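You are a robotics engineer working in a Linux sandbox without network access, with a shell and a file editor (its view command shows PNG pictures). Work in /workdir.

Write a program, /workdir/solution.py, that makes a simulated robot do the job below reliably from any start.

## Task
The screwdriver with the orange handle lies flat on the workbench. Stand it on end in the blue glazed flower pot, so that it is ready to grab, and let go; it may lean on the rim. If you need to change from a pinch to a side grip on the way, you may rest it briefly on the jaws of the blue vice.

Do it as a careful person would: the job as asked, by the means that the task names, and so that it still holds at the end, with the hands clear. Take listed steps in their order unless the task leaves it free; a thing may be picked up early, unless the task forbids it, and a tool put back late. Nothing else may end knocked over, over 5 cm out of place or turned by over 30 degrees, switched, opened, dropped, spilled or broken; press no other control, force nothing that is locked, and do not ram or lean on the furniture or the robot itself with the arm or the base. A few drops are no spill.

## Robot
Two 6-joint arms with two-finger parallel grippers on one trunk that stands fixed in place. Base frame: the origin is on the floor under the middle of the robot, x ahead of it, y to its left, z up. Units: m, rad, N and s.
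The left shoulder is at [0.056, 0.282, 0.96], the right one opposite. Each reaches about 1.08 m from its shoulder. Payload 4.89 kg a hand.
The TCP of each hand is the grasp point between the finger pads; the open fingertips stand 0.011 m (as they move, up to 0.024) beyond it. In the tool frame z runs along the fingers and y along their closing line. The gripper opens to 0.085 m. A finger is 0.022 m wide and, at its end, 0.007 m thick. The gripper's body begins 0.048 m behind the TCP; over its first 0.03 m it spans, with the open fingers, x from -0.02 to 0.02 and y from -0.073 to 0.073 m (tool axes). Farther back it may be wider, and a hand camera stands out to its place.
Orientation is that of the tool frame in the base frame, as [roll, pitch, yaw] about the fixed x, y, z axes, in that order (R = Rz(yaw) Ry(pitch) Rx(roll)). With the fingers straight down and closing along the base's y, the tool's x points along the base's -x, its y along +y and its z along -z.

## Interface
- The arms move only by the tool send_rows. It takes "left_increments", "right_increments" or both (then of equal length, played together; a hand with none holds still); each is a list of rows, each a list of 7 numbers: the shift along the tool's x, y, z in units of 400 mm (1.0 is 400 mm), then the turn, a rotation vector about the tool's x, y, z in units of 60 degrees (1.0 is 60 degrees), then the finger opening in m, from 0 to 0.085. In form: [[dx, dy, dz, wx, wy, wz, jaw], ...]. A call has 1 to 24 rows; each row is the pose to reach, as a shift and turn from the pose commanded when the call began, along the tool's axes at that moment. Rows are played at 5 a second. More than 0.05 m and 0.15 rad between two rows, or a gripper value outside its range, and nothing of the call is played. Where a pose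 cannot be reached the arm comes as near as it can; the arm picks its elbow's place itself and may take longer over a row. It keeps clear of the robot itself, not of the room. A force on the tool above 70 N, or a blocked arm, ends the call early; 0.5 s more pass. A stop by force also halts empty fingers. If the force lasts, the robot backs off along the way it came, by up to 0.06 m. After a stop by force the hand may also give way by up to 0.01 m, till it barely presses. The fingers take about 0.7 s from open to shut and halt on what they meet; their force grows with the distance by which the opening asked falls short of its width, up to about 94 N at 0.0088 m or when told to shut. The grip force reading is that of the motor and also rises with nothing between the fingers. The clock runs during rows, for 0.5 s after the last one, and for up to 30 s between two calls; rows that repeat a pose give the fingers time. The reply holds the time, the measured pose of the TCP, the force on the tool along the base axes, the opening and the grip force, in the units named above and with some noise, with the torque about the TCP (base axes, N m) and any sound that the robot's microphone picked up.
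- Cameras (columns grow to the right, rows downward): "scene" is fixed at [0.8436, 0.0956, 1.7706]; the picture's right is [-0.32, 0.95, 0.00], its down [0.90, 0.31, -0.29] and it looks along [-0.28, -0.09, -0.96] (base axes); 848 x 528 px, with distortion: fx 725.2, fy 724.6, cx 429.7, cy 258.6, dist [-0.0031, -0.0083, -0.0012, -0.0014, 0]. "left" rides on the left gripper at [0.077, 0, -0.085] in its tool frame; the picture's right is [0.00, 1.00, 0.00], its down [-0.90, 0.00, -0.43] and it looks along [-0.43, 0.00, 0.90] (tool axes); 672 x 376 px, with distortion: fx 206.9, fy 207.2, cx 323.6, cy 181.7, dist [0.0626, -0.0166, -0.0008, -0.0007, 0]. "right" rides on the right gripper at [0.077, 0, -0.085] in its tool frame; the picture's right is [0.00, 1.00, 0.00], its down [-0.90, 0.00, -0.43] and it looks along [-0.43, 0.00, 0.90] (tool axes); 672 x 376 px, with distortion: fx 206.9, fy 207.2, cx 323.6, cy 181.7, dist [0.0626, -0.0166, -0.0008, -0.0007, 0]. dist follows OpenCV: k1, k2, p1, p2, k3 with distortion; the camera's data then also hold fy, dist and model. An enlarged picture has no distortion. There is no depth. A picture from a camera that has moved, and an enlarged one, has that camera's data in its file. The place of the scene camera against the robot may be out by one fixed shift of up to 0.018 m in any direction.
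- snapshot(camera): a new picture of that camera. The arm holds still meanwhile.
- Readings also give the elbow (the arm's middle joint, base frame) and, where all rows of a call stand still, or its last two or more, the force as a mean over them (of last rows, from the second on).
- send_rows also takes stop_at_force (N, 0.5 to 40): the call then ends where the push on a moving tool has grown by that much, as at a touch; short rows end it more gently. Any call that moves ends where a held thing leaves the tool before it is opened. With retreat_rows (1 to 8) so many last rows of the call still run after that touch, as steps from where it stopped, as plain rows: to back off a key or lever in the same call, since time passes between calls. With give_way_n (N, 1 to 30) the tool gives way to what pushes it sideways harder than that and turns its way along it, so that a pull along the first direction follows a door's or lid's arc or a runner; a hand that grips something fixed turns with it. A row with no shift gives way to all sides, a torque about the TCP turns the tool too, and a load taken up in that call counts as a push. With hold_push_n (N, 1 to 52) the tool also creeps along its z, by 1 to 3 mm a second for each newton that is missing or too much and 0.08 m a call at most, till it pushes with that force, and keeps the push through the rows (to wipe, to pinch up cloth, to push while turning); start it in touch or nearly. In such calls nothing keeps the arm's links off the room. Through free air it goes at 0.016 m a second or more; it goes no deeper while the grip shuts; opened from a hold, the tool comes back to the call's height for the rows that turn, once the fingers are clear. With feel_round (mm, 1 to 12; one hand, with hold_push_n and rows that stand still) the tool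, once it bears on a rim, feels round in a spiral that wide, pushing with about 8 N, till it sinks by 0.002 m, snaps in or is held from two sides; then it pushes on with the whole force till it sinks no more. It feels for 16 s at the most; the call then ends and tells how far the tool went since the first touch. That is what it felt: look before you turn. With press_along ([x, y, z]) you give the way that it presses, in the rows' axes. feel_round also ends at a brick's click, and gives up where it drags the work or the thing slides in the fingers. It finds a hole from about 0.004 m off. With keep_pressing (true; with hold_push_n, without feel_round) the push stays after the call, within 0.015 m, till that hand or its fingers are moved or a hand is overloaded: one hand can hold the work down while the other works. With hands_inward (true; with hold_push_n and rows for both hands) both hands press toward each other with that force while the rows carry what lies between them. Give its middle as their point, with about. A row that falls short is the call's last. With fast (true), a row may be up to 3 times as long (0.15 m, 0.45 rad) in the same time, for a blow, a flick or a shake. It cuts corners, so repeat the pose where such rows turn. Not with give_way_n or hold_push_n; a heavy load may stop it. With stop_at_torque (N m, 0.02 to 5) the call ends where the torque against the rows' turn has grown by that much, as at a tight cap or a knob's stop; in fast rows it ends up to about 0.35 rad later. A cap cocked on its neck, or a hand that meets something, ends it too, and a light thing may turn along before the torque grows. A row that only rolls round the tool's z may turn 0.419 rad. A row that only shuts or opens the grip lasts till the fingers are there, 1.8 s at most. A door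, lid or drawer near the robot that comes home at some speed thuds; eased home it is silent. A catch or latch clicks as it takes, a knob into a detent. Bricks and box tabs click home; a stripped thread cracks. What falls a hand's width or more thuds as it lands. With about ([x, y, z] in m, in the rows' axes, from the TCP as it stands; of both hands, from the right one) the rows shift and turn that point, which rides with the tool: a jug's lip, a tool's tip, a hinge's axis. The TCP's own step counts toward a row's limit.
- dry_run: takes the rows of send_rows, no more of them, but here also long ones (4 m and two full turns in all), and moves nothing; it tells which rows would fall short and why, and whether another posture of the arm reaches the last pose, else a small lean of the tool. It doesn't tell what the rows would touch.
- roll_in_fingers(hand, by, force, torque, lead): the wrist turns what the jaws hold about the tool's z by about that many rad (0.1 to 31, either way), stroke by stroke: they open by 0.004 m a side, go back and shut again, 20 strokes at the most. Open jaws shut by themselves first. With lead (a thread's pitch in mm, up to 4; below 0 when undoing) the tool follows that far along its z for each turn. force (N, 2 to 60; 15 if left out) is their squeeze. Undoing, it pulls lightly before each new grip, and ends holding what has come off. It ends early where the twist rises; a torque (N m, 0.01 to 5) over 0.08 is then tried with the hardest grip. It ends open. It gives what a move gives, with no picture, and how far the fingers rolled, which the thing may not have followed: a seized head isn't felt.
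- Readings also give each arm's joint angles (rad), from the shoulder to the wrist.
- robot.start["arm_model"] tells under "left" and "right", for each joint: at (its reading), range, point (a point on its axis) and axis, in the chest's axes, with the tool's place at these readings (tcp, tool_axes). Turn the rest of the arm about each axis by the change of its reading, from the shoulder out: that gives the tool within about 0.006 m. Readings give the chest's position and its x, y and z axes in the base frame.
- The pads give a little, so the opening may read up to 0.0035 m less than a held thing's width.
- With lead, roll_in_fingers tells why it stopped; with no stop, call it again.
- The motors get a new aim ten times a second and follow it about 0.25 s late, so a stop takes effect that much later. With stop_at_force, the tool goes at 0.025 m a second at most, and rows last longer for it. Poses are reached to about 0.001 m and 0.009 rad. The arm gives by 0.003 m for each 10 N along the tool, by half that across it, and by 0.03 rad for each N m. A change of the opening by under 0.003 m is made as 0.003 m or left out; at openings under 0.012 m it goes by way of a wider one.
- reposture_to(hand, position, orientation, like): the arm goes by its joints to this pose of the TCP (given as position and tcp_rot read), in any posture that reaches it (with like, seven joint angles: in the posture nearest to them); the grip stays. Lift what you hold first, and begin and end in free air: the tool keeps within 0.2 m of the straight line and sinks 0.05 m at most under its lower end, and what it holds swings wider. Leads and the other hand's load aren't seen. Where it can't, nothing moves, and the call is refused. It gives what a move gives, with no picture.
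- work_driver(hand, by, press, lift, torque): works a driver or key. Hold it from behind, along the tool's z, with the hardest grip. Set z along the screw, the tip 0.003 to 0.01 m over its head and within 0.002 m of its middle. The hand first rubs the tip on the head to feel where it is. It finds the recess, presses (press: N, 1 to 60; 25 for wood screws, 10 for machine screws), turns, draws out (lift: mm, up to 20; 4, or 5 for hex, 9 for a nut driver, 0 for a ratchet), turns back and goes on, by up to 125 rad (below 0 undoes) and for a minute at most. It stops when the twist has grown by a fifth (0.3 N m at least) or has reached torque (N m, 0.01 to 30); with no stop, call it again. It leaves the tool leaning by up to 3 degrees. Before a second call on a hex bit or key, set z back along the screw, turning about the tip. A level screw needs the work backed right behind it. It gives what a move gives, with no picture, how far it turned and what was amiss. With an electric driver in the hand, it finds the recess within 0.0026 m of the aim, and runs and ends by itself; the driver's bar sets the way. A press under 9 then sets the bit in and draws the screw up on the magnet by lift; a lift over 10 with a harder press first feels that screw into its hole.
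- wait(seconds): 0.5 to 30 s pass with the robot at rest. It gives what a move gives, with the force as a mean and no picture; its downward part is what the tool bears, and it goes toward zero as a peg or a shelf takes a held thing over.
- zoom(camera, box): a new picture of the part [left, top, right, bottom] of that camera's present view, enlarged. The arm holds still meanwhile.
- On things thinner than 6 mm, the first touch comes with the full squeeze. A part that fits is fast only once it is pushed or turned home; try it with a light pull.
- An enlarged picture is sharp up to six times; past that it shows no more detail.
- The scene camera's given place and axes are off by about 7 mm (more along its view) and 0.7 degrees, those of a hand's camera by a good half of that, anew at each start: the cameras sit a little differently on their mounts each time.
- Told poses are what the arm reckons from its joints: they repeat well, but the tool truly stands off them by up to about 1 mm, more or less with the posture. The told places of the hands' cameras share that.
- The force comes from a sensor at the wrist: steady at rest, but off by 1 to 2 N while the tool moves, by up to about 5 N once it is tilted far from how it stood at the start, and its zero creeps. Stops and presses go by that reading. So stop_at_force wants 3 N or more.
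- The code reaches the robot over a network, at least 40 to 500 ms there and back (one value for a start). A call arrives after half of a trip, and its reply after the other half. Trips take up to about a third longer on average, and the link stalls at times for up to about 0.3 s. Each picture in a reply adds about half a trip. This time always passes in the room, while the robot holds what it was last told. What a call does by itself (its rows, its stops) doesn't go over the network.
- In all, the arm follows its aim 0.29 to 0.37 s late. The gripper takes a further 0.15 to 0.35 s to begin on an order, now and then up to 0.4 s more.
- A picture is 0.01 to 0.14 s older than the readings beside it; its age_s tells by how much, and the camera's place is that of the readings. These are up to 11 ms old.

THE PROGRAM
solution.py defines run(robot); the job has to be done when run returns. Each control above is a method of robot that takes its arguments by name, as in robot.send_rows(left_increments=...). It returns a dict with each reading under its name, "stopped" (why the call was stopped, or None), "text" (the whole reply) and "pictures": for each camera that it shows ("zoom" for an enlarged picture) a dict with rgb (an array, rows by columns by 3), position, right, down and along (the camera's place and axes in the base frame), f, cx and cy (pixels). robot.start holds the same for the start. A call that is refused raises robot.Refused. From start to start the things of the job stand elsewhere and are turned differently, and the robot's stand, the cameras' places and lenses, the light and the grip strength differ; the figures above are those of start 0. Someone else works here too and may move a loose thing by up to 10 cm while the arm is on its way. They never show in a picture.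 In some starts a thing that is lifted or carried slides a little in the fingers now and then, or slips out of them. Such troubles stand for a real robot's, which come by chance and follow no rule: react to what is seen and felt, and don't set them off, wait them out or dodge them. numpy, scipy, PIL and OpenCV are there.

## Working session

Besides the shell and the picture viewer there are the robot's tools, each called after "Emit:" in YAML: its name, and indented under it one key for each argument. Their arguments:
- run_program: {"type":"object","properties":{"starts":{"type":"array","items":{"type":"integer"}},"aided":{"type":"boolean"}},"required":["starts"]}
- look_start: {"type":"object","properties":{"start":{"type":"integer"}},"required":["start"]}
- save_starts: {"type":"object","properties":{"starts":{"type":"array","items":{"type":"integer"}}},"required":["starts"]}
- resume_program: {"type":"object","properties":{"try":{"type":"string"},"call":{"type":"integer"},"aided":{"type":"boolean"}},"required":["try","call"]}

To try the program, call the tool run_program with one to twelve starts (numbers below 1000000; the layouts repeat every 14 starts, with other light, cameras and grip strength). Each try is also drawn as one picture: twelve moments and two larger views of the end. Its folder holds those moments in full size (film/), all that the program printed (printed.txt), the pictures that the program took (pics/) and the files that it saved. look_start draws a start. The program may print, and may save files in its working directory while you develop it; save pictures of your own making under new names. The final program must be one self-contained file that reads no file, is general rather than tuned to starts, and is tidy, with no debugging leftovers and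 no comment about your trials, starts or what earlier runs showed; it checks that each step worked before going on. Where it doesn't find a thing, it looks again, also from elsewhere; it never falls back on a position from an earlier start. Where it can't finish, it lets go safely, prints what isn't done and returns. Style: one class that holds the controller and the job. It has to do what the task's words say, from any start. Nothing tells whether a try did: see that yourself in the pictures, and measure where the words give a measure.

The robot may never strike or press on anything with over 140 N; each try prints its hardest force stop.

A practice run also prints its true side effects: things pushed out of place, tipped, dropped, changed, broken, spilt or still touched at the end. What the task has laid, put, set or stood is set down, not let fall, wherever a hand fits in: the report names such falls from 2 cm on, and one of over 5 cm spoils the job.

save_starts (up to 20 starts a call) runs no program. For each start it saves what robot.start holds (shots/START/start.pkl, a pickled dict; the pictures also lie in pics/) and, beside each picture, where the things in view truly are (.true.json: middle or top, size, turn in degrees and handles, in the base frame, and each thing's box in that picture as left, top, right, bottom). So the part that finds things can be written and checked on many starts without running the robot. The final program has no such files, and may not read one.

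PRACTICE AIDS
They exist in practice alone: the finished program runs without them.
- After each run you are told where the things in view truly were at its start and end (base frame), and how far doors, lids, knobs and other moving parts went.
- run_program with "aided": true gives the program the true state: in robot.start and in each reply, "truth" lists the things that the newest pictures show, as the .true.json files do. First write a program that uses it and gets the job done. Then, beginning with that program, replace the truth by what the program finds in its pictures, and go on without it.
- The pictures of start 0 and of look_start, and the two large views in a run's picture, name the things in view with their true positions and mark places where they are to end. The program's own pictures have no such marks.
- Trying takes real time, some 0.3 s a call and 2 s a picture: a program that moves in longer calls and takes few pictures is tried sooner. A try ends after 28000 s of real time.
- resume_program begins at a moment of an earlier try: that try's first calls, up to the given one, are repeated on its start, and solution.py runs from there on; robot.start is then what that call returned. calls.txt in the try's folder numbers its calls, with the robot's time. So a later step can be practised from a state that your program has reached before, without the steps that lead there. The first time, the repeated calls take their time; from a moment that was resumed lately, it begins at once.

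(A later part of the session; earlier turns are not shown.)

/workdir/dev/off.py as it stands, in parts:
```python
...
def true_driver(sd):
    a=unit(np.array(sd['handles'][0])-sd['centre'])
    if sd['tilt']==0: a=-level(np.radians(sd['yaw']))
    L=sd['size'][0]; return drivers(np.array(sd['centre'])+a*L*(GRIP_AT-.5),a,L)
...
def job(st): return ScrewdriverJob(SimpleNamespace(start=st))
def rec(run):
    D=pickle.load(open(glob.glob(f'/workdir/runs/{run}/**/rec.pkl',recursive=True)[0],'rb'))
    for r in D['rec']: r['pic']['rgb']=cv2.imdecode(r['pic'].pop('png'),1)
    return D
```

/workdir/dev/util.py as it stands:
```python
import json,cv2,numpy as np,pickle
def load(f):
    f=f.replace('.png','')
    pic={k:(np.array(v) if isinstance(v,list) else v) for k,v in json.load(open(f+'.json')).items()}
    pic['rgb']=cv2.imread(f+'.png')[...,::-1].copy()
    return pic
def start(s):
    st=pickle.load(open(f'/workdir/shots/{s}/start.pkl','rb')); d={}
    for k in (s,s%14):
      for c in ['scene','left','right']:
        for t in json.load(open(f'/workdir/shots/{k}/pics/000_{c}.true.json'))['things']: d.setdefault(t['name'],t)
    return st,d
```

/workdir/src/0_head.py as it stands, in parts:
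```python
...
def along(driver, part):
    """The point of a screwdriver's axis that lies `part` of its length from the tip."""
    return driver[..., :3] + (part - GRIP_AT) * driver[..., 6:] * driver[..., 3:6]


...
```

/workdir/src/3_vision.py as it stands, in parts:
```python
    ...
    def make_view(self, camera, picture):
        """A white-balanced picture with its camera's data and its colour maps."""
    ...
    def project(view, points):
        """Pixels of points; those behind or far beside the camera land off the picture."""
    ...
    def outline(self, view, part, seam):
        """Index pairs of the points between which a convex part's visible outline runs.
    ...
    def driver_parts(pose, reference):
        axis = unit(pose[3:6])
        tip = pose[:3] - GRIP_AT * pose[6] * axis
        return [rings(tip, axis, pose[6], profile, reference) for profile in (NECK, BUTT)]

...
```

```bash
cd /workdir && for s in 0 1 2; do echo == $s; cat runs/010_start$s/log.txt | grep -v ' pic '; done
```

```text
== 0
SURVEY
  #1 t2.2 l n7 [0.5199, 0.4201, 1.2504] w0.0851 f0 F[-0.2, 0.2, -1.0]  
  #2 t4.6 r n8 [0.5198, -0.4204, 1.2505] w0.0851 f0 F[-0.4, 0.3, -1.3]  
locate_pot err [ 0.4  4.3  3.7 -1.8] shift [12.   3.8  0. ]
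PRINT stands [0. 0. 0.] [0. 0. 0.]
stands_in_pot False
find_lying_driver grip err [-0.2  7.1  4. ] tip err [-2.  13.4  4. ] dL -8.2
PICK_UP
plan_grip (0.26, 'left', array([40.,  0.]))
  #6 t10.6 l n19 [0.7934, -0.0786, 1.0331] w0.0851 f0 F[0.0, -1.4, 0.3]  
find_lying_driver grip err [-1.8  5.3  3.7] tip err [-5.5 11.8  3.7] dL -8.9
follow_pot err [ 0.4  4.3  3.7 -1.5]
  #9 t13.4 l n5 [0.7916, -0.0805, 0.9576] w0.0584 f0 F[-0.1, -1.2, -0.2]  
PRINT the screwdriver is no longer under the hand
SURVEY
  #11 t18.6 l n20 [0.5202, 0.42, 1.2499] w0.0851 f0 F[-0.7, 0.6, -0.2]  
locate_pot err [ 0.7  4.2  4.4 -1.7] shift [12.1  3.8  0. ]
PRINT stands [0. 0. 0.] [0. 0. 0.]
stands_in_pot False
find_lying_driver grip err [-1.   7.   4.7] tip err [-1.6 13.4  4.7] dL -8.2
PICK_UP
plan_grip (0.27, 'left', array([40.,  0.]))
  #15 t24.6 l n19 [0.8462, -0.0549, 1.0338] w0.0851 f0 F[-0.1, -1.3, -0.6]  
find_lying_driver grip err [-2.6  5.2  4.2] tip err [-4.3 12.3  4.2] dL -9.3
follow_pot err [ 0.7  4.2  4.4 -1.7]
  #18 t27.3 l n5 [0.8448, -0.0565, 0.9586] w0.0584 f0 F[-0.2, -1.2, -0.1]  
  #20 t29.9 l n7 [0.8446, -0.0565, 0.9252] w0.0584 f0 F[0.0, -0.9, -0.1]  
  #22 t33.8 l n14 [0.845, -0.0561, 0.9044] w0.0584 f0 F[0.4, -1.0, 0.8] stopped in row 13 (left hand): TOUCH 
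  #23 t35.0 l n2 [0.845, -0.0573, 0.9085] w0.0584 f0 F[-0.3, -1.3, -1.0]  
  #24 t37.5 l n6 [0.845, -0.0572, 0.9086] w0.0336 f94 F[-0.4, -1.1, -0.6]  
  #25 t38.6 l n1 [0.845, -0.0572, 0.9086] w0.0336 f93 F[-0.4, -0.9, -0.5]  
follow_held None est [-1.6  0.5  8.6] 31.7 true [ 1.9  0.5 15.5] 40.1 grip err [-1.  7.  3.] tip err [-4.2 15.5 25.1] dL -9.2 pot err [ 0.7  4.2  4.4 -1.7]
  #27 t40.9 l n5 [0.8453, -0.0572, 0.9791] w0.0336 f93 F[-0.5, -1.0, -1.2]  
follow_held None est [-1.4  0.8  8.9] 33.6 true [ 2.2  0.8 15.1] 40.0 grip err [-0.9  6.7  2.3] tip err [-4.  14.4 19.3] dL -9.2 pot err [ 0.7  4.2  4.4 -1.7]
SET_IN_POT
  #29 t44.6 l n12 [0.7991, 0.2487, 1.1396] w0.0333 f94 F[0.9, -0.1, -1.1]  
follow_held None est [-1.1 -0.   9.2] 35.4 true [ 1.1 -0.5 14.4] 39.5 grip err [-0.1  0.4  5.6] tip err [-6.8 -1.1 17.6] dL -9.2 pot err [ 12.7 -19.8   4.4  -1.7]
follow_pot err [-1.1  2.4  6.3 -2.1]
  #33 t47.7 l n5 [0.805, 0.2376, 1.1419] w0.0333 f94 F[0.0, 0.7, -1.0]  
follow_held None est [-0.7  0.9  9. ] 36.2 true [ 1.3 -0.4 14.4] 39.7 grip err [-0.3  1.3  5.8] tip err [-4.1  0.3 17. ] dL -9.2 pot err [-1.1  2.4  6.3 -2.1]
follow_pot err [-1.1  2.4  6.3 -2.1]
  #36 t52.1 l n14 [0.8008, 0.2363, 1.0771] w0.0333 f94 F[0.6, 0.9, -0.1]  
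follow_held None est [-0.8  0.7  9.3] 36.4 true [ 1.4 -0.1 15.1] 39.3 grip err [0.  0.8 6.1] tip err [-2.8  1.5 16.4] dL -9.2 pot err [-1.1  2.4  6.3 -2.1]
  #38 t55.1 l n8 [0.79, 0.2341, 1.0432] w0.0333 f94 F[0.5, 0.9, 1.4]  
follow_held None est [-0.9  0.7  9. ] 35.4 true [ 0.9 -0.9 14.5] 39.4 grip err [-0.4  1.5  5.8] tip err [-5.3  1.  17.8] dL -9.2 pot err [-1.9  2.7  6.5 -1.6]
  #40 t56.9 l n21 [0.7887, 0.2338, 1.0432] w0.0333 f94 F[0.0, 0.7, 0.4] stopped in row 3 (left hand): TOUCH 
  #42 t61.1 l n10 [0.7891, 0.2339, 1.043] w0.0703 f0 F[-0.2, 1.2, 0.2]  
  #44 t64.2 l n9 [0.771, 0.2292, 1.18] w0.0703 f0 F[0.1, 0.6, -1.3]  
PRINT stands [0.1] [0.1]
stands_in_pot False
SURVEY
  #46 t67.5 l n10 [0.5201, 0.4191, 1.2484] w0.0703 f0 F[-0.3, 0.6, 0.0]  
locate_pot err [-0.6  4.3  4.1 -1.4] shift [11.9  3.6  0. ]
PRINT stands [0.   0.18 0.07] [0.1  0.23 0.16]
stands_in_pot False
find_lying_driver None
PRINT the screwdriver was not found
END lean 42 tip [-40.4 -10.9  12.7]
== 1
SURVEY
  #1 t2.9 l n11 [0.5193, 0.42, 1.2498] w0.0853 f0 F[0.5, 0.6, -1.1]  
  #2 t4.9 r n6 [0.5198, -0.42, 1.2497] w0.0853 f0 F[-0.6, -0.9, 0.1]  
locate_pot err [-0.1 -3.8  1.3 -1. ] shift [-6.9 16.  -0. ]
PRINT stands [0. 0. 0.] [0. 0. 0.]
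stands_in_pot False
find_lying_driver grip err [-4.9 -6.3  1. ] tip err [-8.6 -5.6  1. ] dL -4.8
PICK_UP
plan_grip (0.77, 'right', array([40.,  0.]))
  #6 t11.0 r n21 [0.841, -0.2921, 1.0293] w0.0853 f0 F[-0.5, -1.0, 0.2]  
find_lying_driver grip err [-0.   1.6 -1.8] tip err [-6.1  0.9 -1.8] dL -7.3
follow_pot err [-0.1 -3.8  1.3 -1.5]
  #9 t13.5 r n5 [0.8457, -0.285, 0.9515] w0.0580 f0 F[-0.4, -0.8, 1.0]  
  #11 t16.2 r n8 [0.8454, -0.2849, 0.9166] w0.0585 f0 F[-0.1, -1.0, 0.7]  
  #13 t19.1 r n14 [0.8454, -0.2848, 0.9038] w0.0585 f0 F[0.2, -1.1, 1.3] stopped in row 10 (right hand): TOUCH 
  #14 t20.3 r n2 [0.8462, -0.2854, 0.9077] w0.0585 f0 F[-0.4, -0.4, 0.4]  
  #15 t23.2 r n6 [0.8461, -0.2854, 0.9079] w0.0312 f38 F[-0.3, -0.6, 0.5]  
  #16 t24.2 r n1 [0.8461, -0.2854, 0.9079] w0.0312 f38 F[-0.6, -1.0, 0.4]  
follow_held None est [-6.4 -2.3 15.7] 35.0 true [-3.  -0.6 13. ] 40.1 grip err [-0.4  1.9 -4.2] tip err [-8.   2.   8.2] dL -8.7 pot err [-0.1 -3.8  1.3 -1.5]
  #18 t26.3 r n5 [0.8462, -0.2849, 0.9784] w0.0312 f38 F[-0.2, -0.2, -0.7]  
follow_held None est [-6.7 -2.3 15.3] 30.0 true [-3.5 -1.  13.3] 40.0 grip err [-0.8  1.5 -3.6] tip err [-10.1   1.2  20.9] dL -8.7 pot err [-0.1 -3.8  1.3 -1.5]
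SET_IN_POT
  #20 t31.2 r n19 [0.853, -0.0265, 1.127] w0.0307 f38 F[-0.1, -0.8, -0.5]  
follow_held None est [-6.7 -2.4 15.6] 30.4 true [-3.   0.2 14. ] 39.3 grip err [ 4.8 -0.2  0.1] tip err [-11.1  -4.7  17.3] dL -8.7 pot err [  9.9 -12.8   1.3  -1.5]
follow_pot err [  9.9 -12.8   1.3  -1.5]
  #23 t35.2 r n13 [0.8497, -0.0292, 1.0627] w0.0307 f38 F[-0.8, -0.9, -0.2]  
follow_held None est [-6.6 -2.  15.3] 31.8 true [-2.3  0.5 14.1] 40.2 grip err [5.  0.1 0.7] tip err [-9.5 -5.  17.1] dL -8.7 pot err [  9.9 -12.8   1.3  -1.5]
  #25 t38.1 r n9 [0.838, -0.0213, 1.0332] w0.0307 f38 F[-0.5, -1.0, 1.1] stopped in row 9 (right hand): TOUCH 
PRINT the screwdriver met something on its way into the pot
END lean 26 tip [ 13.5 -11.8  36.7]
== 2
SURVEY
  #1 t2.2 l n7 [0.519, 0.4198, 1.2501] w0.0850 f0 F[-1.0, 0.9, 0.4]  
  #2 t4.4 r n7 [0.5198, -0.4194, 1.2498] w0.0850 f0 F[0.3, 0.3, 0.2]  
locate_pot err [-10.2  -5.1   7.9  -1.7] shift [  4.7 -15.9   0. ]
PRINT stands [0. 0. 0.] [0. 0. 0.]
stands_in_pot False
find_lying_driver grip err [-20.   -6.8   7.8] tip err [-24.   -7.8   7.8] dL -5.2
PICK_UP
plan_grip (2.08, 'left', array([40.,  5.]))
  #6 t11.4 l n24 [0.7735, -0.2352, 1.031] w0.0850 f0 F[-1.9, 1.5, 0.7]  
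  #7 t12.5 l n1 [0.7738, -0.2349, 1.031] w0.0850 f0 F[-1.9, 1.6, 0.7]  
find_lying_driver grip err [-7.3  7.3  5.4] tip err [-14.5   7.2   5.4] dL -9.1
follow_pot err [-11.   -5.2   9.7  -2.1]
  #11 t15.4 l n5 [0.7865, -0.2209, 0.9537] w0.0585 f0 F[-1.7, 1.1, 0.8]  
  #13 t18.0 l n7 [0.7875, -0.2209, 0.9211] w0.0585 f0 F[-2.2, 0.9, 0.9]  
  #15 t22.0 l n14 [0.7874, -0.2212, 0.8997] w0.0585 f0 F[-2.1, 1.7, 1.7] stopped in row 14 (left hand): TOUCH 
  #16 t23.2 l n2 [0.7883, -0.2213, 0.9043] w0.0585 f0 F[-2.1, 1.1, 1.0]  
  #17 t26.4 l n6 [0.7881, -0.2218, 0.9046] w0.0324 f89 F[-1.2, 0.9, 3.5]  
  #18 t27.5 l n1 [0.7881, -0.2218, 0.9046] w0.0324 f88 F[-1.4, 1.1, 3.7]  
follow_held None est [-0.8 -7.2 11.4] 33.3 true [ 0.6  0.6 18.3] 40.1 grip err [-6.6  7.   4.3] tip err [-17.4   3.2  21. ] dL -13.0 pot err [-11.   -5.2   9.7  -2.1]
  #20 t29.7 l n5 [0.7881, -0.2215, 0.9738] w0.0324 f88 F[-2.1, 0.6, -0.2]  
follow_held None est [-1.2 -7.3 11.3] 31.5 true [ 0.4  0.9 18.4] 40.0 grip err [-7.   7.3  4.4] tip err [-18.3   3.4  25.1] dL -13.0 pot err [-11.   -5.2   9.7  -2.1]
SET_IN_POT
  #22 t34.4 l n17 [0.9541, 0.1243, 1.1307] w0.0324 f87 F[-0.6, 1.9, -0.1]  
follow_held None est [-0.6 -7.8 12.1] 33.3 true [ 1.6 -0.3 19.5] 39.2 grip err [-8.7 -4.4  4.5] tip err [-17.3   1.5  19.5] dL -13.0 pot err [-11.   -5.2   9.7  -3. ]
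follow_pot err [-11.   -5.2   9.7  -3. ]
  #25 t38.5 l n13 [0.9544, 0.1291, 1.0669] w0.0324 f88 F[-0.9, 1.7, 0.2]  
follow_held None est [-1.3 -7.4 12. ] 34.3 true [ 1.  -0.5 19.2] 39.3 grip err [-8.1 -4.4  4.6] tip err [-14.9  -0.3  18.9] dL -13.0 pot err [-11.   -5.2   9.7  -3. ]
  #27 t41.7 l n9 [0.9586, 0.14, 1.032] w0.0324 f87 F[-1.0, 0.8, 0.7] stopped in row 9 (left hand): TOUCH 
PRINT the screwdriver met something on its way into the pot
END lean 31 tip [ 5.4  5.8 44.9]
```

View /workdir/runs/010_start0/film.png

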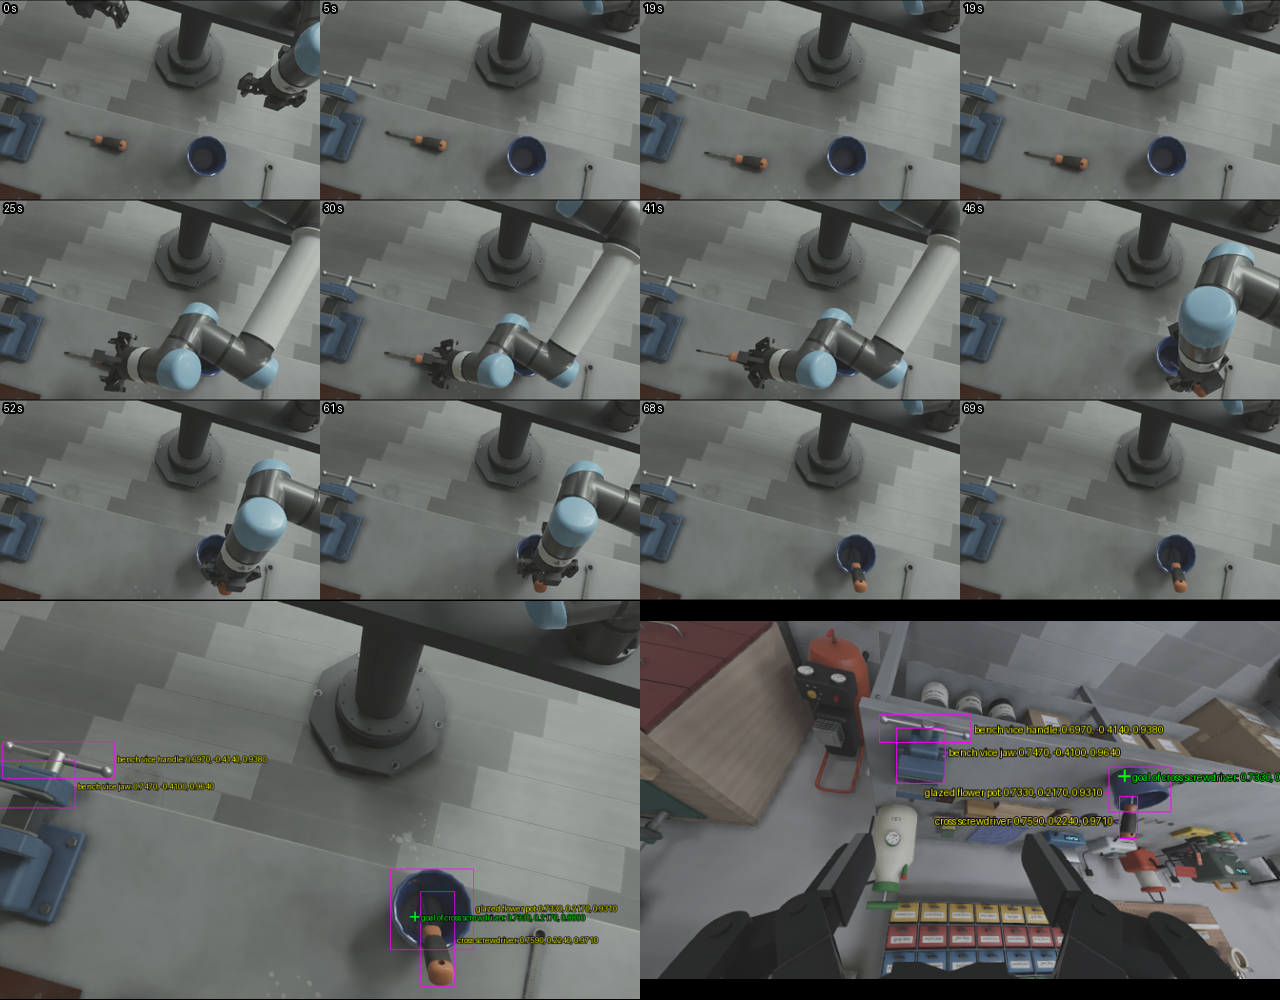

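```bash
cd /workdir && for s in 3 11 12; do echo == $s; cat runs/010_start$s/log.txt | grep -v ' pic ' | cut -c1-200; done; cat > dev/ov.py <<'E'
from off import *
# overlay of the model at the true pose: ov.py run idx...
D=rec(sys.argv[1]); J=job(D['start']); out=[]
for r in D['rec'][:3]: J.make_view(r['cam'],r['pic'])
for i in map(int,sys.argv[2:]):
    r=D['rec'][i]; v=J.make_view(r['cam'],r['pic']); d=true_driver(r['T']['cross screwdriver']); S=4
    im=cv2.resize(r['pic']['rgb'][...,::-1].copy(),None,fx=S,fy=S,interpolation=cv2.INTER_CUBIC)
    P=lambda x:tuple(((J.project(v,x)+.5)*S-.5).round().astype(int).tolist())
    for part in J.driver_parts(d,np.eye(3)[np.argmin(abs(d[3:6]))]):
        for a,b in J.outline(v,part,True): cv2.line(im,P(part[a]),P(part[b]),(0,255,0),1)
    cv2.circle(im,P(along(d,0)),4,(0,0,255),1)
    c=P(along(d,.6)); x0=int(np.clip(c[0]-300,0,im.shape[1]-600)); out.append(im[200:1300,x0:x0+600])
cv2.imwrite('/workdir/my/ov.png',np.hstack(out))
E
grep ' pic ' runs/010_start3/log.txt | tr '\n' ' '; cd dev; python3 ov.py 010_start3 3 5 7
```

```text
== 3
SURVEY
  #1 t2.1 l n7 [0.5205, 0.4197, 1.2502] w0.0852 f0 F[-0.7, -2.2, 0.8]  
  #2 t4.5 r n8 [0.5208, -0.4198, 1.2502] w0.0852 f0 F[0.4, 0.3, 0.7]  
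locate_pot err [-2.   2.2  5.2 -1.4] shift [ 7.8 15.7 -0. ]
PRINT stands [0. 0. 0.] [0. 0. 0.]
stands_in_pot False
find_lying_driver grip err [-2.9  7.5  5. ] tip err [-5.1 12.6  5. ] dL -6.4
PICK_UP
plan_grip (2.11, 'left', array([10.,  0.]))
  #6 t9.9 l n18 [0.7451, -0.0274, 1.0383] w0.0852 f0 F[-0.1, 0.1, 0.9]  
find_lying_driver grip err [0.7 4.9 1.9] tip err [ 0.1 12.5  1.9] dL -9.7
follow_pot err [-2.   2.2  5.2 -1.3]
  #9 t12.2 l n5 [0.7485, -0.0304, 0.9599] w0.0584 f0 F[-0.1, -0.3, 0.1]  
  #11 t14.8 l n8 [0.7487, -0.0293, 0.9213] w0.0584 f0 F[-0.9, 0.2, 0.3]  
  #13 t17.8 l n15 [0.7486, -0.0286, 0.9072] w0.0584 f0 F[-0.7, -0.4, 0.8] stopped in row 10 (left hand): TOUCH 
  #14 t19.0 l n2 [0.7473, -0.0286, 0.9124] w0.0584 f0 F[-0.3, -0.1, 0.2]  
  #15 t21.9 l n6 [0.7475, -0.0295, 0.9124] w0.0312 f76 F[-0.7, 0.1, 0.8]  
  #16 t22.9 l n1 [0.7475, -0.0295, 0.9123] w0.0312 f76 F[-0.5, 0.2, 0.7]  
follow_held None est [-2.  -0.  15.5] 8.5 true [ 4.  -0.6 12.2] 10.0 grip err [-0.3  5.4 -4.3] tip err [-0.1 11.6 -0.6] dL -7.9 pot err [-2.   2.2  5.2 -1.3]
  #18 t25.0 l n5 [0.7474, -0.0292, 0.9825] w0.0312 f76 F[-0.3, -0.3, -1.4]  
follow_held None est [-1.9 -0.2 16.1] 9.4 true [ 4.4  0.3 12.4] 9.8 grip err [ 0.7  5.5 -4.7] tip err [-0.  11.7 -3.7] dL -7.9 pot err [-2.   2.2  5.2 -1.3]
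SET_IN_POT
  #20 t28.6 l n13 [0.8471, 0.127, 1.1376] w0.0312 f76 F[1.4, -2.4, -0.1]  
follow_held None est [-1.9 -0.  16. ] 8.7 true [ 5.   0.4 14. ] 8.7 grip err [6.2 1.3 3.5] tip err [9.1 3.9 8.4] dL -7.9 pot err [-2.   2.2  5.2 -1.3]
follow_pot err [-2.   2.2  5.2 -1.3]
  #23 t32.7 l n14 [0.8427, 0.1251, 1.0721] w0.0312 f76 F[1.3, -2.3, 0.6]  
follow_held None est [-1.7 -0.2 15.4] 8.0 true [ 4.1  0.5 12.9] 9.9 grip err [5.8 0.9 2.4] tip err [ 4.6  3.9 10.2] dL -7.9 pot err [-2.   2.2  5.2 -1.3]
  #25 t35.4 l n8 [0.8436, 0.1218, 1.0343] w0.0312 f75 F[1.4, -2.2, 1.6]  
follow_held None est [-1.8  0.2 15.4] 8.0 true [ 5.2  0.8 13.2] 9.4 grip err [6.3 1.2 3.6] tip err [ 5.9  4.2 10.6] dL -7.9 pot err [ 7.8  1.6  2.7 -1.2]
  #27 t37.4 l n18 [0.8426, 0.1217, 1.0329] w0.0312 f76 F[1.9, -2.1, 1.9] stopped in row 5 (left hand): TOUCH 
  #29 t40.8 l n10 [0.8432, 0.1219, 1.0334] w0.0700 f0 F[1.4, -2.6, 1.9]  
  #31 t43.6 l n9 [0.8005, 0.1104, 1.154] w0.0700 f0 F[1.6, -2.0, 1.6]  
PRINT stands [0.98] [0.98]
stands_in_pot True
SURVEY
  #33 t47.2 l n13 [0.5211, 0.4206, 1.2511] w0.0700 f0 F[-0.5, -1.8, 1.3]  
locate_pot err [-2.6  2.   5.8 -1.7] shift [ 7.8 15.2 -0. ]
PRINT stands [0.08 0.44 0.07] [0.13 0.54 0.14]
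stands_in_pot False
find_lying_driver grip err [  35.2  -26.6 -101.4] tip err [-6.6  9.2  8.2] dL -10.4
PICK_UP
plan_grip None
PRINT no hand can take the screwdriver
SURVEY
locate_pot err [-2.6  2.   5.9 -1.7] shift [ 7.8 15.2 -0. ]
PRINT stands [0.08 0.45 0.07] [0.14 0.58 0.13]
stands_in_pot False
find_lying_driver grip err [  35.2  -26.6 -101.3] tip err [-6.6  9.1  8.3] dL -10.4
PICK_UP
plan_grip None
PRINT no hand can take the screwdriver
END lean 43 tip [-39.1 -10.4  11.7]
== 11
SURVEY
  #1 t2.1 l n7 [0.5198, 0.4201, 1.2504] w0.0852 f0 F[0.2, -0.3, 0.8]  
  #2 t4.4 r n7 [0.5196, -0.4197, 1.2501] w0.0852 f0 F[0.3, 0.9, -0.6]  
locate_pot err [ 1.5 -4.6  0.6 -2.3] shift [  4.6 -11.5  -0. ]
PRINT stands [0. 0. 0.] [0. 0. 0.]
stands_in_pot False
find_lying_driver grip err [-3.8 -5.   0.5] tip err [-6.8 -8.2  0.5] dL -5.6
PICK_UP
plan_grip (1.26, 'right', array([30.,  0.]))
  #6 t10.4 r n20 [0.8771, -0.1992, 1.0192] w0.0852 f0 F[-0.8, -0.6, 0.0]  
find_lying_driver grip err [-3.6 -1.7 -0.7] tip err [-4.9 -4.2 -0.7] dL -3.6
follow_pot err [ 1.5 -4.6  0.6 -2.2]
  #9 t12.9 r n5 [0.8776, -0.1963, 0.9428] w0.0584 f0 F[-0.2, -0.3, -0.3]  
  #11 t15.6 r n8 [0.8775, -0.1962, 0.9074] w0.0584 f0 F[-0.3, 0.5, -0.2]  
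  #13 t18.8 r n13 [0.8773, -0.1971, 0.8931] w0.0584 f0 F[-0.3, 0.1, 0.2] stopped in row 11 (right hand): TOUCH 
  #14 t20.0 r n2 [0.8764, -0.1968, 0.8982] w0.0584 f0 F[0.0, 0.1, -0.6]  
  #15 t23.0 r n6 [0.8765, -0.1971, 0.8982] w0.0320 f88 F[-0.2, -0.2, -0.1]  
  #16 t24.0 r n1 [0.8765, -0.1971, 0.8982] w0.0320 f88 F[-0.1, 0.2, -0.3]  
follow_held None est [-2.6 -2.  12.3] 23.2 true [ 2.6 -0.3 15.6] 30.1 grip err [-4.9 -4.2  0.2] tip err [-7.6 -9.  18. ] dL -5.7 pot err [ 1.5 -4.6  0.6 -2.2]
  #18 t26.1 r n5 [0.8771, -0.1969, 0.9676] w0.0320 f88 F[-0.4, -0.3, -1.6]  
follow_held None est [-2.5 -2.2 12.4] 23.9 true [ 2.5 -0.6 14.9] 30.0 grip err [-4.4 -3.8 -0.4] tip err [-7.5 -8.1 15.2] dL -5.7 pot err [ 1.5 -4.6  0.6 -2.2]
SET_IN_POT
  #20 t32.1 r n24 [0.8287, 0.1723, 1.1163] w0.0320 f88 F[0.4, -0.8, -1.2]  
  #21 t33.9 r n5 [0.7993, 0.2287, 1.1168] w0.0320 f87 F[0.1, 0.0, -1.0]  
follow_held None est [-2.6 -1.9 13. ] 25.3 true [ 2.1 -0.6 16.2] 28.6 grip err [-0.8  1.8  5.5] tip err [-6.1 -3.6 11.9] dL -5.7 pot err [-13.5 -17.6   0.6  -2.2]
follow_pot err [ 0.3 -1.7  4.  -2. ]
  #25 t38.5 r n14 [0.8848, 0.1188, 1.1211] w0.0320 f88 F[-0.4, 1.8, -0.9]  
follow_held None est [-2.2 -1.4 11.8] 23.9 true [ 2.1 -0.2 15.7] 29.3 grip err [-0.1 -3.9  4.5] tip err [-12.3  -4.2  13.6] dL -5.7 pot err [ 0.3 -1.7  4.  -2. ]
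follow_pot err [ 0.3 -1.7  4.  -2. ]
  #28 t42.8 r n14 [0.883, 0.1236, 1.0553] w0.0320 f87 F[-0.1, 1.1, 0.0]  
follow_held None est [-2.9 -1.9 11.8] 23.4 true [ 1.  -0.  15.8] 29.9 grip err [-0.6 -4.3  4.1] tip err [-15.7  -6.3  12.6] dL -5.7 pot err [ 0.3 -1.7  4.  -2. ]
  #30 t45.4 r n7 [0.8773, 0.1333, 1.0227] w0.0320 f87 F[0.6, 1.3, -0.3]  
follow_held None est [-2.8 -2.1 11.7] 23.5 true [ 1.9 -0.4 15.7] 29.5 grip err [-0.1 -4.5  4.6] tip err [-14.2  -6.2  12.9] dL -5.7 pot err [-0.2 -1.3  7.4 -2.5]
  #32 t48.5 r n21 [0.8738, 0.1346, 1.0164] w0.0320 f87 F[0.0, 1.3, 1.3] stopped in row 10 (right hand): TOUCH 
  #34 t53.0 r n10 [0.874, 0.1345, 1.0161] w0.0699 f0 F[0.1, 1.5, 0.4]  
  #36 t55.9 r n9 [0.8286, 0.119, 1.1316] w0.0699 f0 F[-0.3, 1.7, 0.6]  
PRINT stands [0.88] [0.88]
stands_in_pot True
SURVEY
  #38 t60.9 r n19 [0.522, -0.419, 1.2536] w0.0699 f0 F[0.2, 0.7, 0.2]  
locate_pot err [ 1.3 -5.4 -0.8 -1.4] shift [  4.6 -11.5  -0. ]
PRINT stands [0.68 0.51 0.16] [0.68 0.75 0.32]
stands_in_pot True
END lean 40 tip [-20.7  32.1  10.2]
== 12
SURVEY
  #1 t2.0 l n6 [0.5198, 0.4201, 1.2501] w0.0851 f0 F[0.2, -0.3, -0.5]  
  #2 t4.4 r n8 [0.5197, -0.4197, 1.2504] w0.0851 f0 F[-1.0, 0.9, -0.5]  
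locate_pot err [-0.3 -2.1  3.4 -1.3] shift [ -5.4 -10.5   0. ]
PRINT stands [0. 0. 0.] [0. 0. 0.]
stands_in_pot False
find_lying_driver grip err [ 1.7 -5.8  2.7] tip err [  3.3 -13.5   2.7] dL -10.1
PICK_UP
plan_grip (1.04, 'right', array([40.,  0.]))
  #6 t9.6 r n16 [0.7906, -0.1308, 1.0208] w0.0851 f0 F[-3.2, -0.4, 0.5]  
find_lying_driver grip err [-3.1 -6.6  2.8] tip err [ -1.  -13.7   2.8] dL -9.4
follow_pot err [-0.3 -2.1  3.4 -2. ]
  #9 t12.0 r n5 [0.7858, -0.1317, 0.946] w0.0585 f0 F[-2.6, 0.1, 0.6]  
  #11 t14.4 r n7 [0.7859, -0.1317, 0.9116] w0.0585 f0 F[-2.9, -0.4, 0.4]  
  #13 t17.9 r n14 [0.7867, -0.1327, 0.8927] w0.0585 f0 F[-3.0, -0.4, 1.9] stopped in row 13 (right hand): TOUCH 
  #14 t19.1 r n2 [0.7864, -0.1321, 0.8972] w0.0585 f0 F[-2.8, -0.6, 0.1]  
  #15 t21.7 r n6 [0.7865, -0.1322, 0.8975] w0.0353 f44 F[-3.4, -0.6, -0.1]  
  #16 t22.7 r n1 [0.7865, -0.1322, 0.8975] w0.0353 f44 F[-3.2, -0.4, 0.1]  
follow_held None est [-2.  -3.  11.8] 33.7 true [ 4.   0.4 17. ] 40.0 grip err [-1.7 -8.5  0.1] tip err [ -2.3 -16.6  17.1] dL -9.0 pot err [-0.3 -2.1  3.4 -2. ]
  #18 t24.8 r n5 [0.7861, -0.1323, 0.9669] w0.0353 f44 F[-2.6, -0.8, -1.1]  
follow_held None est [-1.5 -3.2 11.7] 34.3 true [ 3.9 -0.2 17.5] 39.9 grip err [-1.4 -8.4  1. ] tip err [ -0.4 -16.1  15.9] dL -9.0 pot err [-0.3 -2.1  3.4 -2. ]
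SET_IN_POT
  #20 t28.6 r n13 [0.8315, 0.0702, 1.1284] w0.0353 f42 F[-0.4, 0.4, -1.8]  
follow_held None est [-1.6 -3.6 11.7] 35.9 true [ 2.8  0.7 17.5] 40.4 grip err [-3.8 -6.1  4.5] tip err [-14.1  -3.2  14.1] dL -9.0 pot err [ -5.3 -15.1   3.4  -2. ]
follow_pot err [ 1.1 -3.9  2.  -2.3]
  #24 t33.0 r n14 [0.8382, 0.0861, 1.0619] w0.0350 f41 F[-0.5, 0.7, -1.5]  
follow_held None est [-1.7 -3.6 11.7] 35.8 true [ 2.8 -0.5 17.8] 40.6 grip err [-3.2 -5.3  5.2] tip err [-14.9  -3.6  14.3] dL -9.0 pot err [ 1.1 -3.9  2.  -2.3]
  #26 t35.7 r n8 [0.8331, 0.0978, 1.0293] w0.0350 f41 F[-0.5, 0.7, -1.7]  
follow_held None est [-1.5 -3.8 12. ] 35.4 true [ 2.9  0.1 17.7] 39.3 grip err [-3.5 -5.9  4.5] tip err [-12.5  -4.7  13.7] dL -9.0 pot err [-4.  -3.   4.5 -1.1]
  #28 t37.8 r n20 [0.8334, 0.0994, 1.027] w0.0350 f41 F[-0.6, 0.4, 0.3] stopped in row 5 (right hand): TOUCH 
  #30 t41.4 r n10 [0.8331, 0.0986, 1.0268] w0.0703 f0 F[-0.2, 0.7, -1.0]  
  #32 t44.3 r n9 [0.7911, 0.0984, 1.1496] w0.0703 f0 F[-0.7, 1.6, -1.1]  
PRINT stands [0.12] [0.12]
stands_in_pot False
SURVEY
  #34 t48.9 r n18 [0.5212, -0.4198, 1.2541] w0.0703 f0 F[-0.3, 0.8, -0.4]  
locate_pot err [ 0.6 -1.5  2.  -1.7] shift [ -4.4 -10.1   0. ]
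PRINT stands [0.05 0.01 0.18] [0.11 0.08 0.18]
stands_in_pot False
find_lying_driver None
PRINT the screwdriver was not found
SURVEY
  #38 t51.0 r n2 [0.5202, -0.4204, 1.2504] w0.0851 f0 F[-1.0, 0.6, 0.1]  
locate_pot err [ 0.5 -1.4  2.3 -1.7] shift [-4.5 -9.7  0. ]
PRINT stands [0.05 0.01 0.15] [0.11 0.08 0.15]
stands_in_pot False
find_lying_driver None
PRINT the screwdriver was not found
END lean 39 tip [11.5 36.4 11. ]
  #3 pic 0 scene   #4 pic 1 left   #5 pic 2 right   #7 pic 3 left   #8 pic 4 right   #10 pic 5 left   #12 pic 6 left   #17 pic 7 left   #19 pic 8 left   #21 pic 9 left   #22 pic 10 right   #24 pic 11 left   #26 pic 12 left   #28 pic 13 left   #30 pic 14 left   #32 pic 15 left   #34 pic 16 scene   #35 pic 17 left   #36 pic 18 right   #37 pic 19 scene   #38 pic 20 left   #39 pic 21 right 
```

View /workdir/my/ov.png

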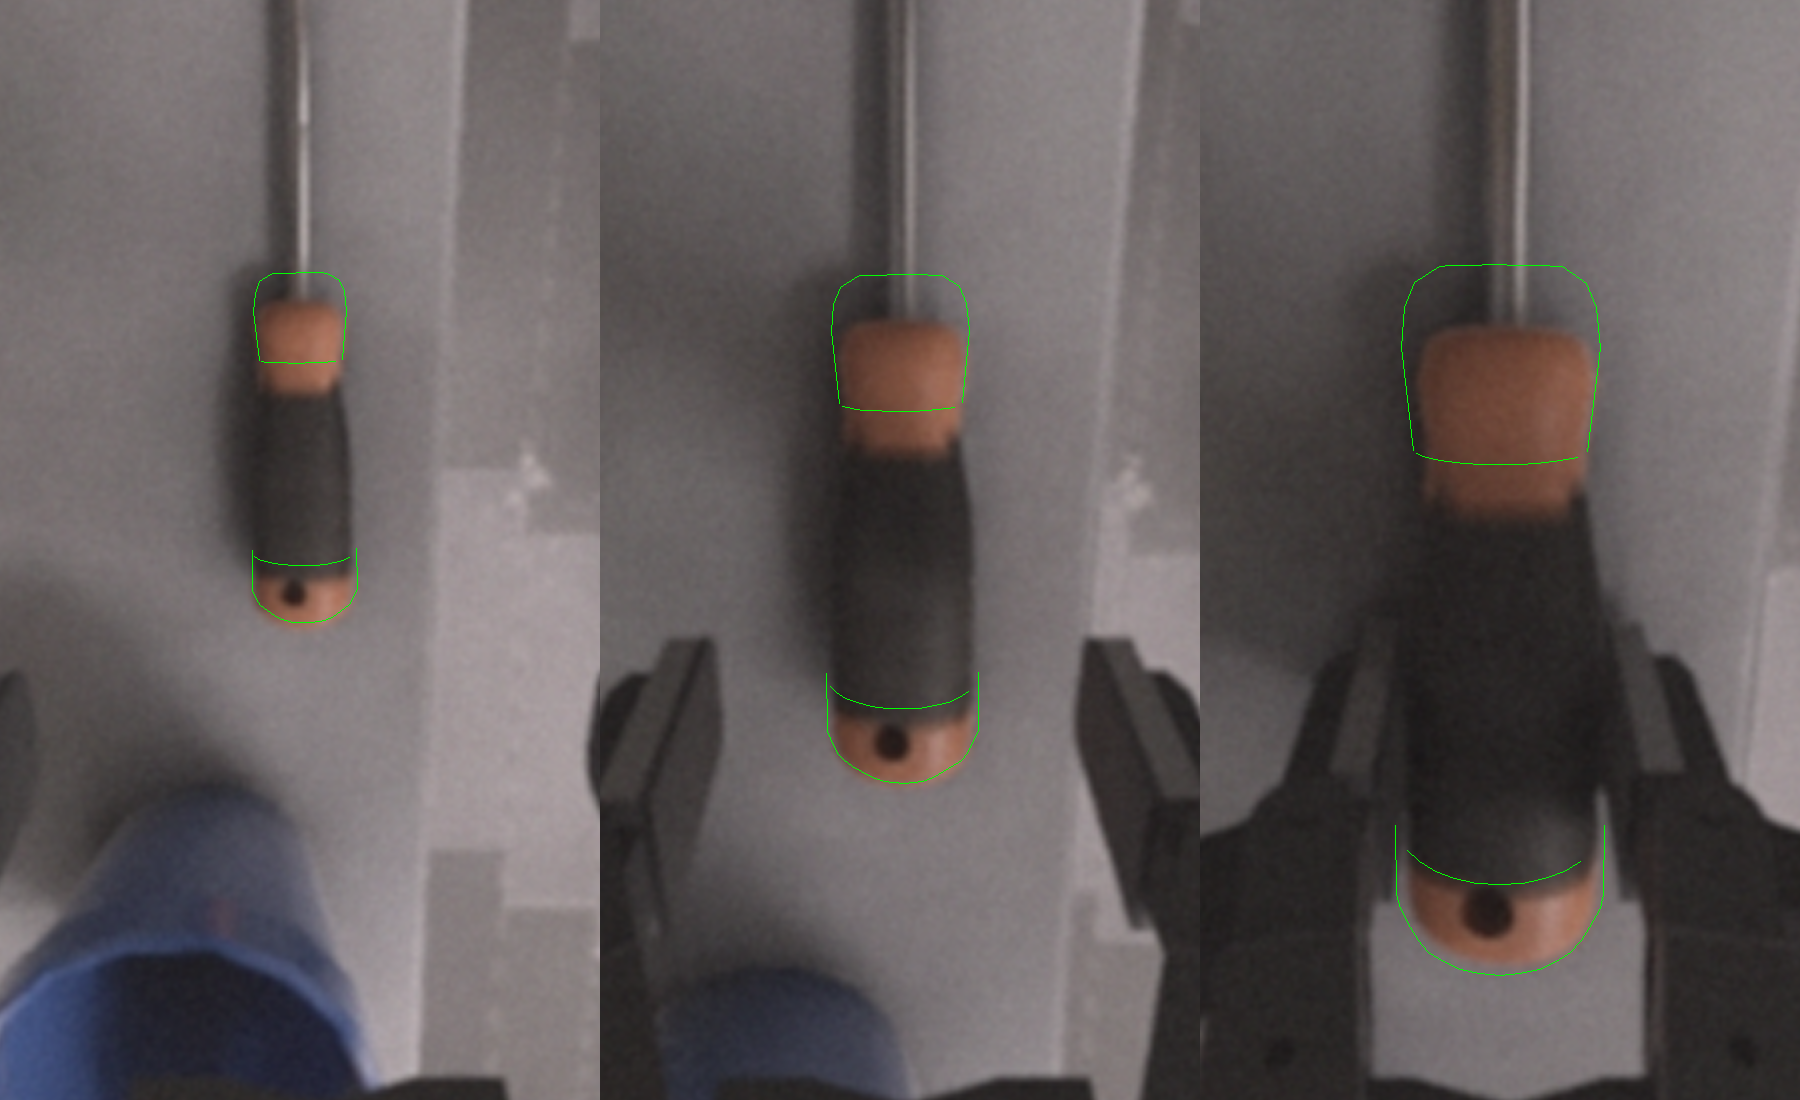

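```bash
cd /workdir/dev && python3 - <<'E'
from off import *
for s in range(0,42):
    st,T=start(s); sd=T['cross screwdriver']; L=sd['size'][0]; p=T.get('glazed flower pot')
    print(s,s%14,sd['size'],'h %.3f'%(np.linalg.norm(np.array(sd['handles'][0])-sd['centre'])/L),'w %.3f %.3f'%(sd['size'][1]/L,sd['size'][2]/L),sd['tilt'],np.round(np.array([sd['centre'][2],sd['handles'][0][2],sd['foot_top_z'][1]])-sd['foot_top_z'][0],3),p and (p['size'],round(p['size'][2]/p['size'][0]*2,2)),T['blue pot']['size'])
E
```

```text
0 0 [0.204, 0.034, 0.031] h 0.281 w 0.167 0.152 0 [0.015 0.015 0.031] ([0.116, 0.116, 0.095], 1.64) [0.055, 0.055]
1 1 [0.189, 0.031, 0.028] h 0.277 w 0.164 0.148 0 [0.015 0.014 0.029] ([0.107, 0.107, 0.088], 1.64) [0.05, 0.05]
2 2 [0.193, 0.032, 0.029] h 0.277 w 0.166 0.150 0 [0.015 0.015 0.03 ] None [0.051, 0.051]
3 3 [0.191, 0.032, 0.029] h 0.278 w 0.168 0.152 0 [0.015 0.014 0.029] ([0.108, 0.108, 0.089], 1.65) [0.051, 0.051]
4 4 [0.189, 0.031, 0.028] h 0.276 w 0.164 0.148 0 [0.014 0.014 0.029] ([0.107, 0.107, 0.088], 1.64) [0.05, 0.05]
5 5 [0.193, 0.032, 0.029] h 0.274 w 0.166 0.150 0 [0.015 0.014 0.029] ([0.11, 0.11, 0.09], 1.64) [0.052, 0.052]
6 6 [0.193, 0.032, 0.029] h 0.280 w 0.166 0.150 0 [0.015 0.015 0.03 ] ([0.11, 0.11, 0.09], 1.64) [0.052, 0.052]
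7 7 [0.189, 0.031, 0.029] h 0.279 w 0.164 0.153 0 [0.015 0.014 0.029] None [0.051, 0.051]
8 8 [0.204, 0.034, 0.031] h 0.274 w 0.167 0.152 0 [0.015 0.015 0.031] ([0.116, 0.116, 0.095], 1.64) [0.055, 0.055]
9 9 [0.195, 0.032, 0.029] h 0.277 w 0.164 0.149 0 [0.015 0.014 0.029] None [0.052, 0.052]
10 10 [0.194, 0.032, 0.029] h 0.280 w 0.165 0.149 0 [0.015 0.014 0.03 ] ([0.11, 0.11, 0.09], 1.64) [0.052, 0.052]
11 11 [0.194, 0.032, 0.029] h 0.276 w 0.165 0.149 0 [0.015 0.014 0.029] ([0.11, 0.11, 0.09], 1.64) [0.052, 0.052]
12 12 [0.207, 0.034, 0.031] h 0.277 w 0.164 0.150 0 [0.016 0.015 0.031] ([0.118, 0.118, 0.096], 1.63) [0.055, 0.055]
13 13 [0.192, 0.032, 0.029] h 0.277 w 0.167 0.151 0 [0.015 0.014 0.029] None [0.051, 0.051]
14 0 [0.204, 0.034, 0.031] h 0.281 w 0.167 0.152 0 [0.015 0.015 0.031] ([0.116, 0.116, 0.095], 1.64) [0.055, 0.055]
15 1 [0.189, 0.031, 0.028] h 0.277 w 0.164 0.148 0 [0.015 0.014 0.029] ([0.107, 0.107, 0.088], 1.64) [0.05, 0.05]
16 2 [0.193, 0.032, 0.029] h 0.277 w 0.166 0.150 0 [0.015 0.015 0.03 ] None [0.051, 0.051]
17 3 [0.191, 0.032, 0.029] h 0.278 w 0.168 0.152 0 [0.015 0.014 0.029] ([0.108, 0.108, 0.089], 1.65) [0.051, 0.051]
18 4 [0.189, 0.031, 0.028] h 0.276 w 0.164 0.148 0 [0.014 0.014 0.029] ([0.107, 0.107, 0.088], 1.64) [0.05, 0.05]
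19 5 [0.193, 0.032, 0.029] h 0.278 w 0.166 0.150 0 [0.015 0.014 0.029] ([0.11, 0.11, 0.09], 1.64) [0.052, 0.052]
20 6 [0.193, 0.032, 0.029] h 0.280 w 0.166 0.150 0 [0.015 0.015 0.03 ] ([0.11, 0.11, 0.09], 1.64) [0.052, 0.052]
21 7 [0.189, 0.031, 0.029] h 0.279 w 0.164 0.153 0 [0.015 0.014 0.029] None [0.051, 0.051]
22 8 [0.204, 0.034, 0.031] h 0.274 w 0.167 0.152 0 [0.015 0.015 0.031] ([0.116, 0.116, 0.095], 1.64) [0.055, 0.055]
23 9 [0.195, 0.032, 0.029] h 0.277 w 0.164 0.149 0 [0.015 0.014 0.029] ([0.111, 0.111, 0.091], 1.64) [0.052, 0.052]
24 10 [0.194, 0.032, 0.029] h 0.280 w 0.165 0.149 0 [0.015 0.014 0.03 ] ([0.11, 0.11, 0.09], 1.64) [0.052, 0.052]
25 11 [0.194, 0.032, 0.029] h 0.276 w 0.165 0.149 0 [0.015 0.014 0.029] ([0.11, 0.11, 0.09], 1.64) [0.052, 0.052]
26 12 [0.207, 0.034, 0.031] h 0.277 w 0.164 0.150 0 [0.016 0.015 0.031] ([0.118, 0.118, 0.096], 1.63) [0.055, 0.055]
27 13 [0.192, 0.032, 0.029] h 0.277 w 0.167 0.151 0 [0.015 0.014 0.029] None [0.051, 0.051]
28 0 [0.204, 0.034, 0.031] h 0.281 w 0.167 0.152 0 [0.015 0.015 0.031] ([0.116, 0.116, 0.095], 1.64) [0.055, 0.055]
29 1 [0.189, 0.031, 0.028] h 0.277 w 0.164 0.148 0 [0.015 0.014 0.029] ([0.107, 0.107, 0.088], 1.64) [0.05, 0.05]
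30 2 [0.193, 0.032, 0.029] h 0.277 w 0.166 0.150 0 [0.015 0.015 0.03 ] None [0.051, 0.051]
31 3 [0.191, 0.032, 0.029] h 0.278 w 0.168 0.152 0 [0.015 0.014 0.029] ([0.108, 0.108, 0.089], 1.65) [0.051, 0.051]
32 4 [0.189, 0.031, 0.028] h 0.276 w 0.164 0.148 0 [0.014 0.014 0.029] ([0.107, 0.107, 0.088], 1.64) [0.05, 0.05]
33 5 [0.193, 0.032, 0.029] h 0.278 w 0.166 0.150 0 [0.015 0.014 0.029] ([0.11, 0.11, 0.09], 1.64) [0.052, 0.052]
34 6 [0.193, 0.032, 0.029] h 0.280 w 0.166 0.150 0 [0.015 0.015 0.03 ] ([0.11, 0.11, 0.09], 1.64) [0.052, 0.052]
35 7 [0.189, 0.031, 0.029] h 0.279 w 0.164 0.153 0 [0.015 0.014 0.029] None [0.051, 0.051]
36 8 [0.204, 0.034, 0.031] h 0.274 w 0.167 0.152 0 [0.015 0.015 0.031] ([0.116, 0.116, 0.095], 1.64) [0.055, 0.055]
37 9 [0.195, 0.032, 0.029] h 0.277 w 0.164 0.149 0 [0.015 0.014 0.029] None [0.052, 0.052]
38 10 [0.194, 0.032, 0.029] h 0.280 w 0.165 0.149 0 [0.015 0.014 0.03 ] ([0.11, 0.11, 0.09], 1.64) [0.052, 0.052]
39 11 [0.194, 0.032, 0.029] h 0.276 w 0.165 0.149 0 [0.015 0.014 0.029] ([0.11, 0.11, 0.09], 1.64) [0.052, 0.052]
40 12 [0.207, 0.034, 0.031] h 0.277 w 0.164 0.150 0 [0.016 0.015 0.031] ([0.118, 0.118, 0.096], 1.63) [0.055, 0.055]
41 13 [0.192, 0.032, 0.029] h 0.277 w 0.167 0.151 0 [0.015 0.014 0.029] None [0.051, 0.051]
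```

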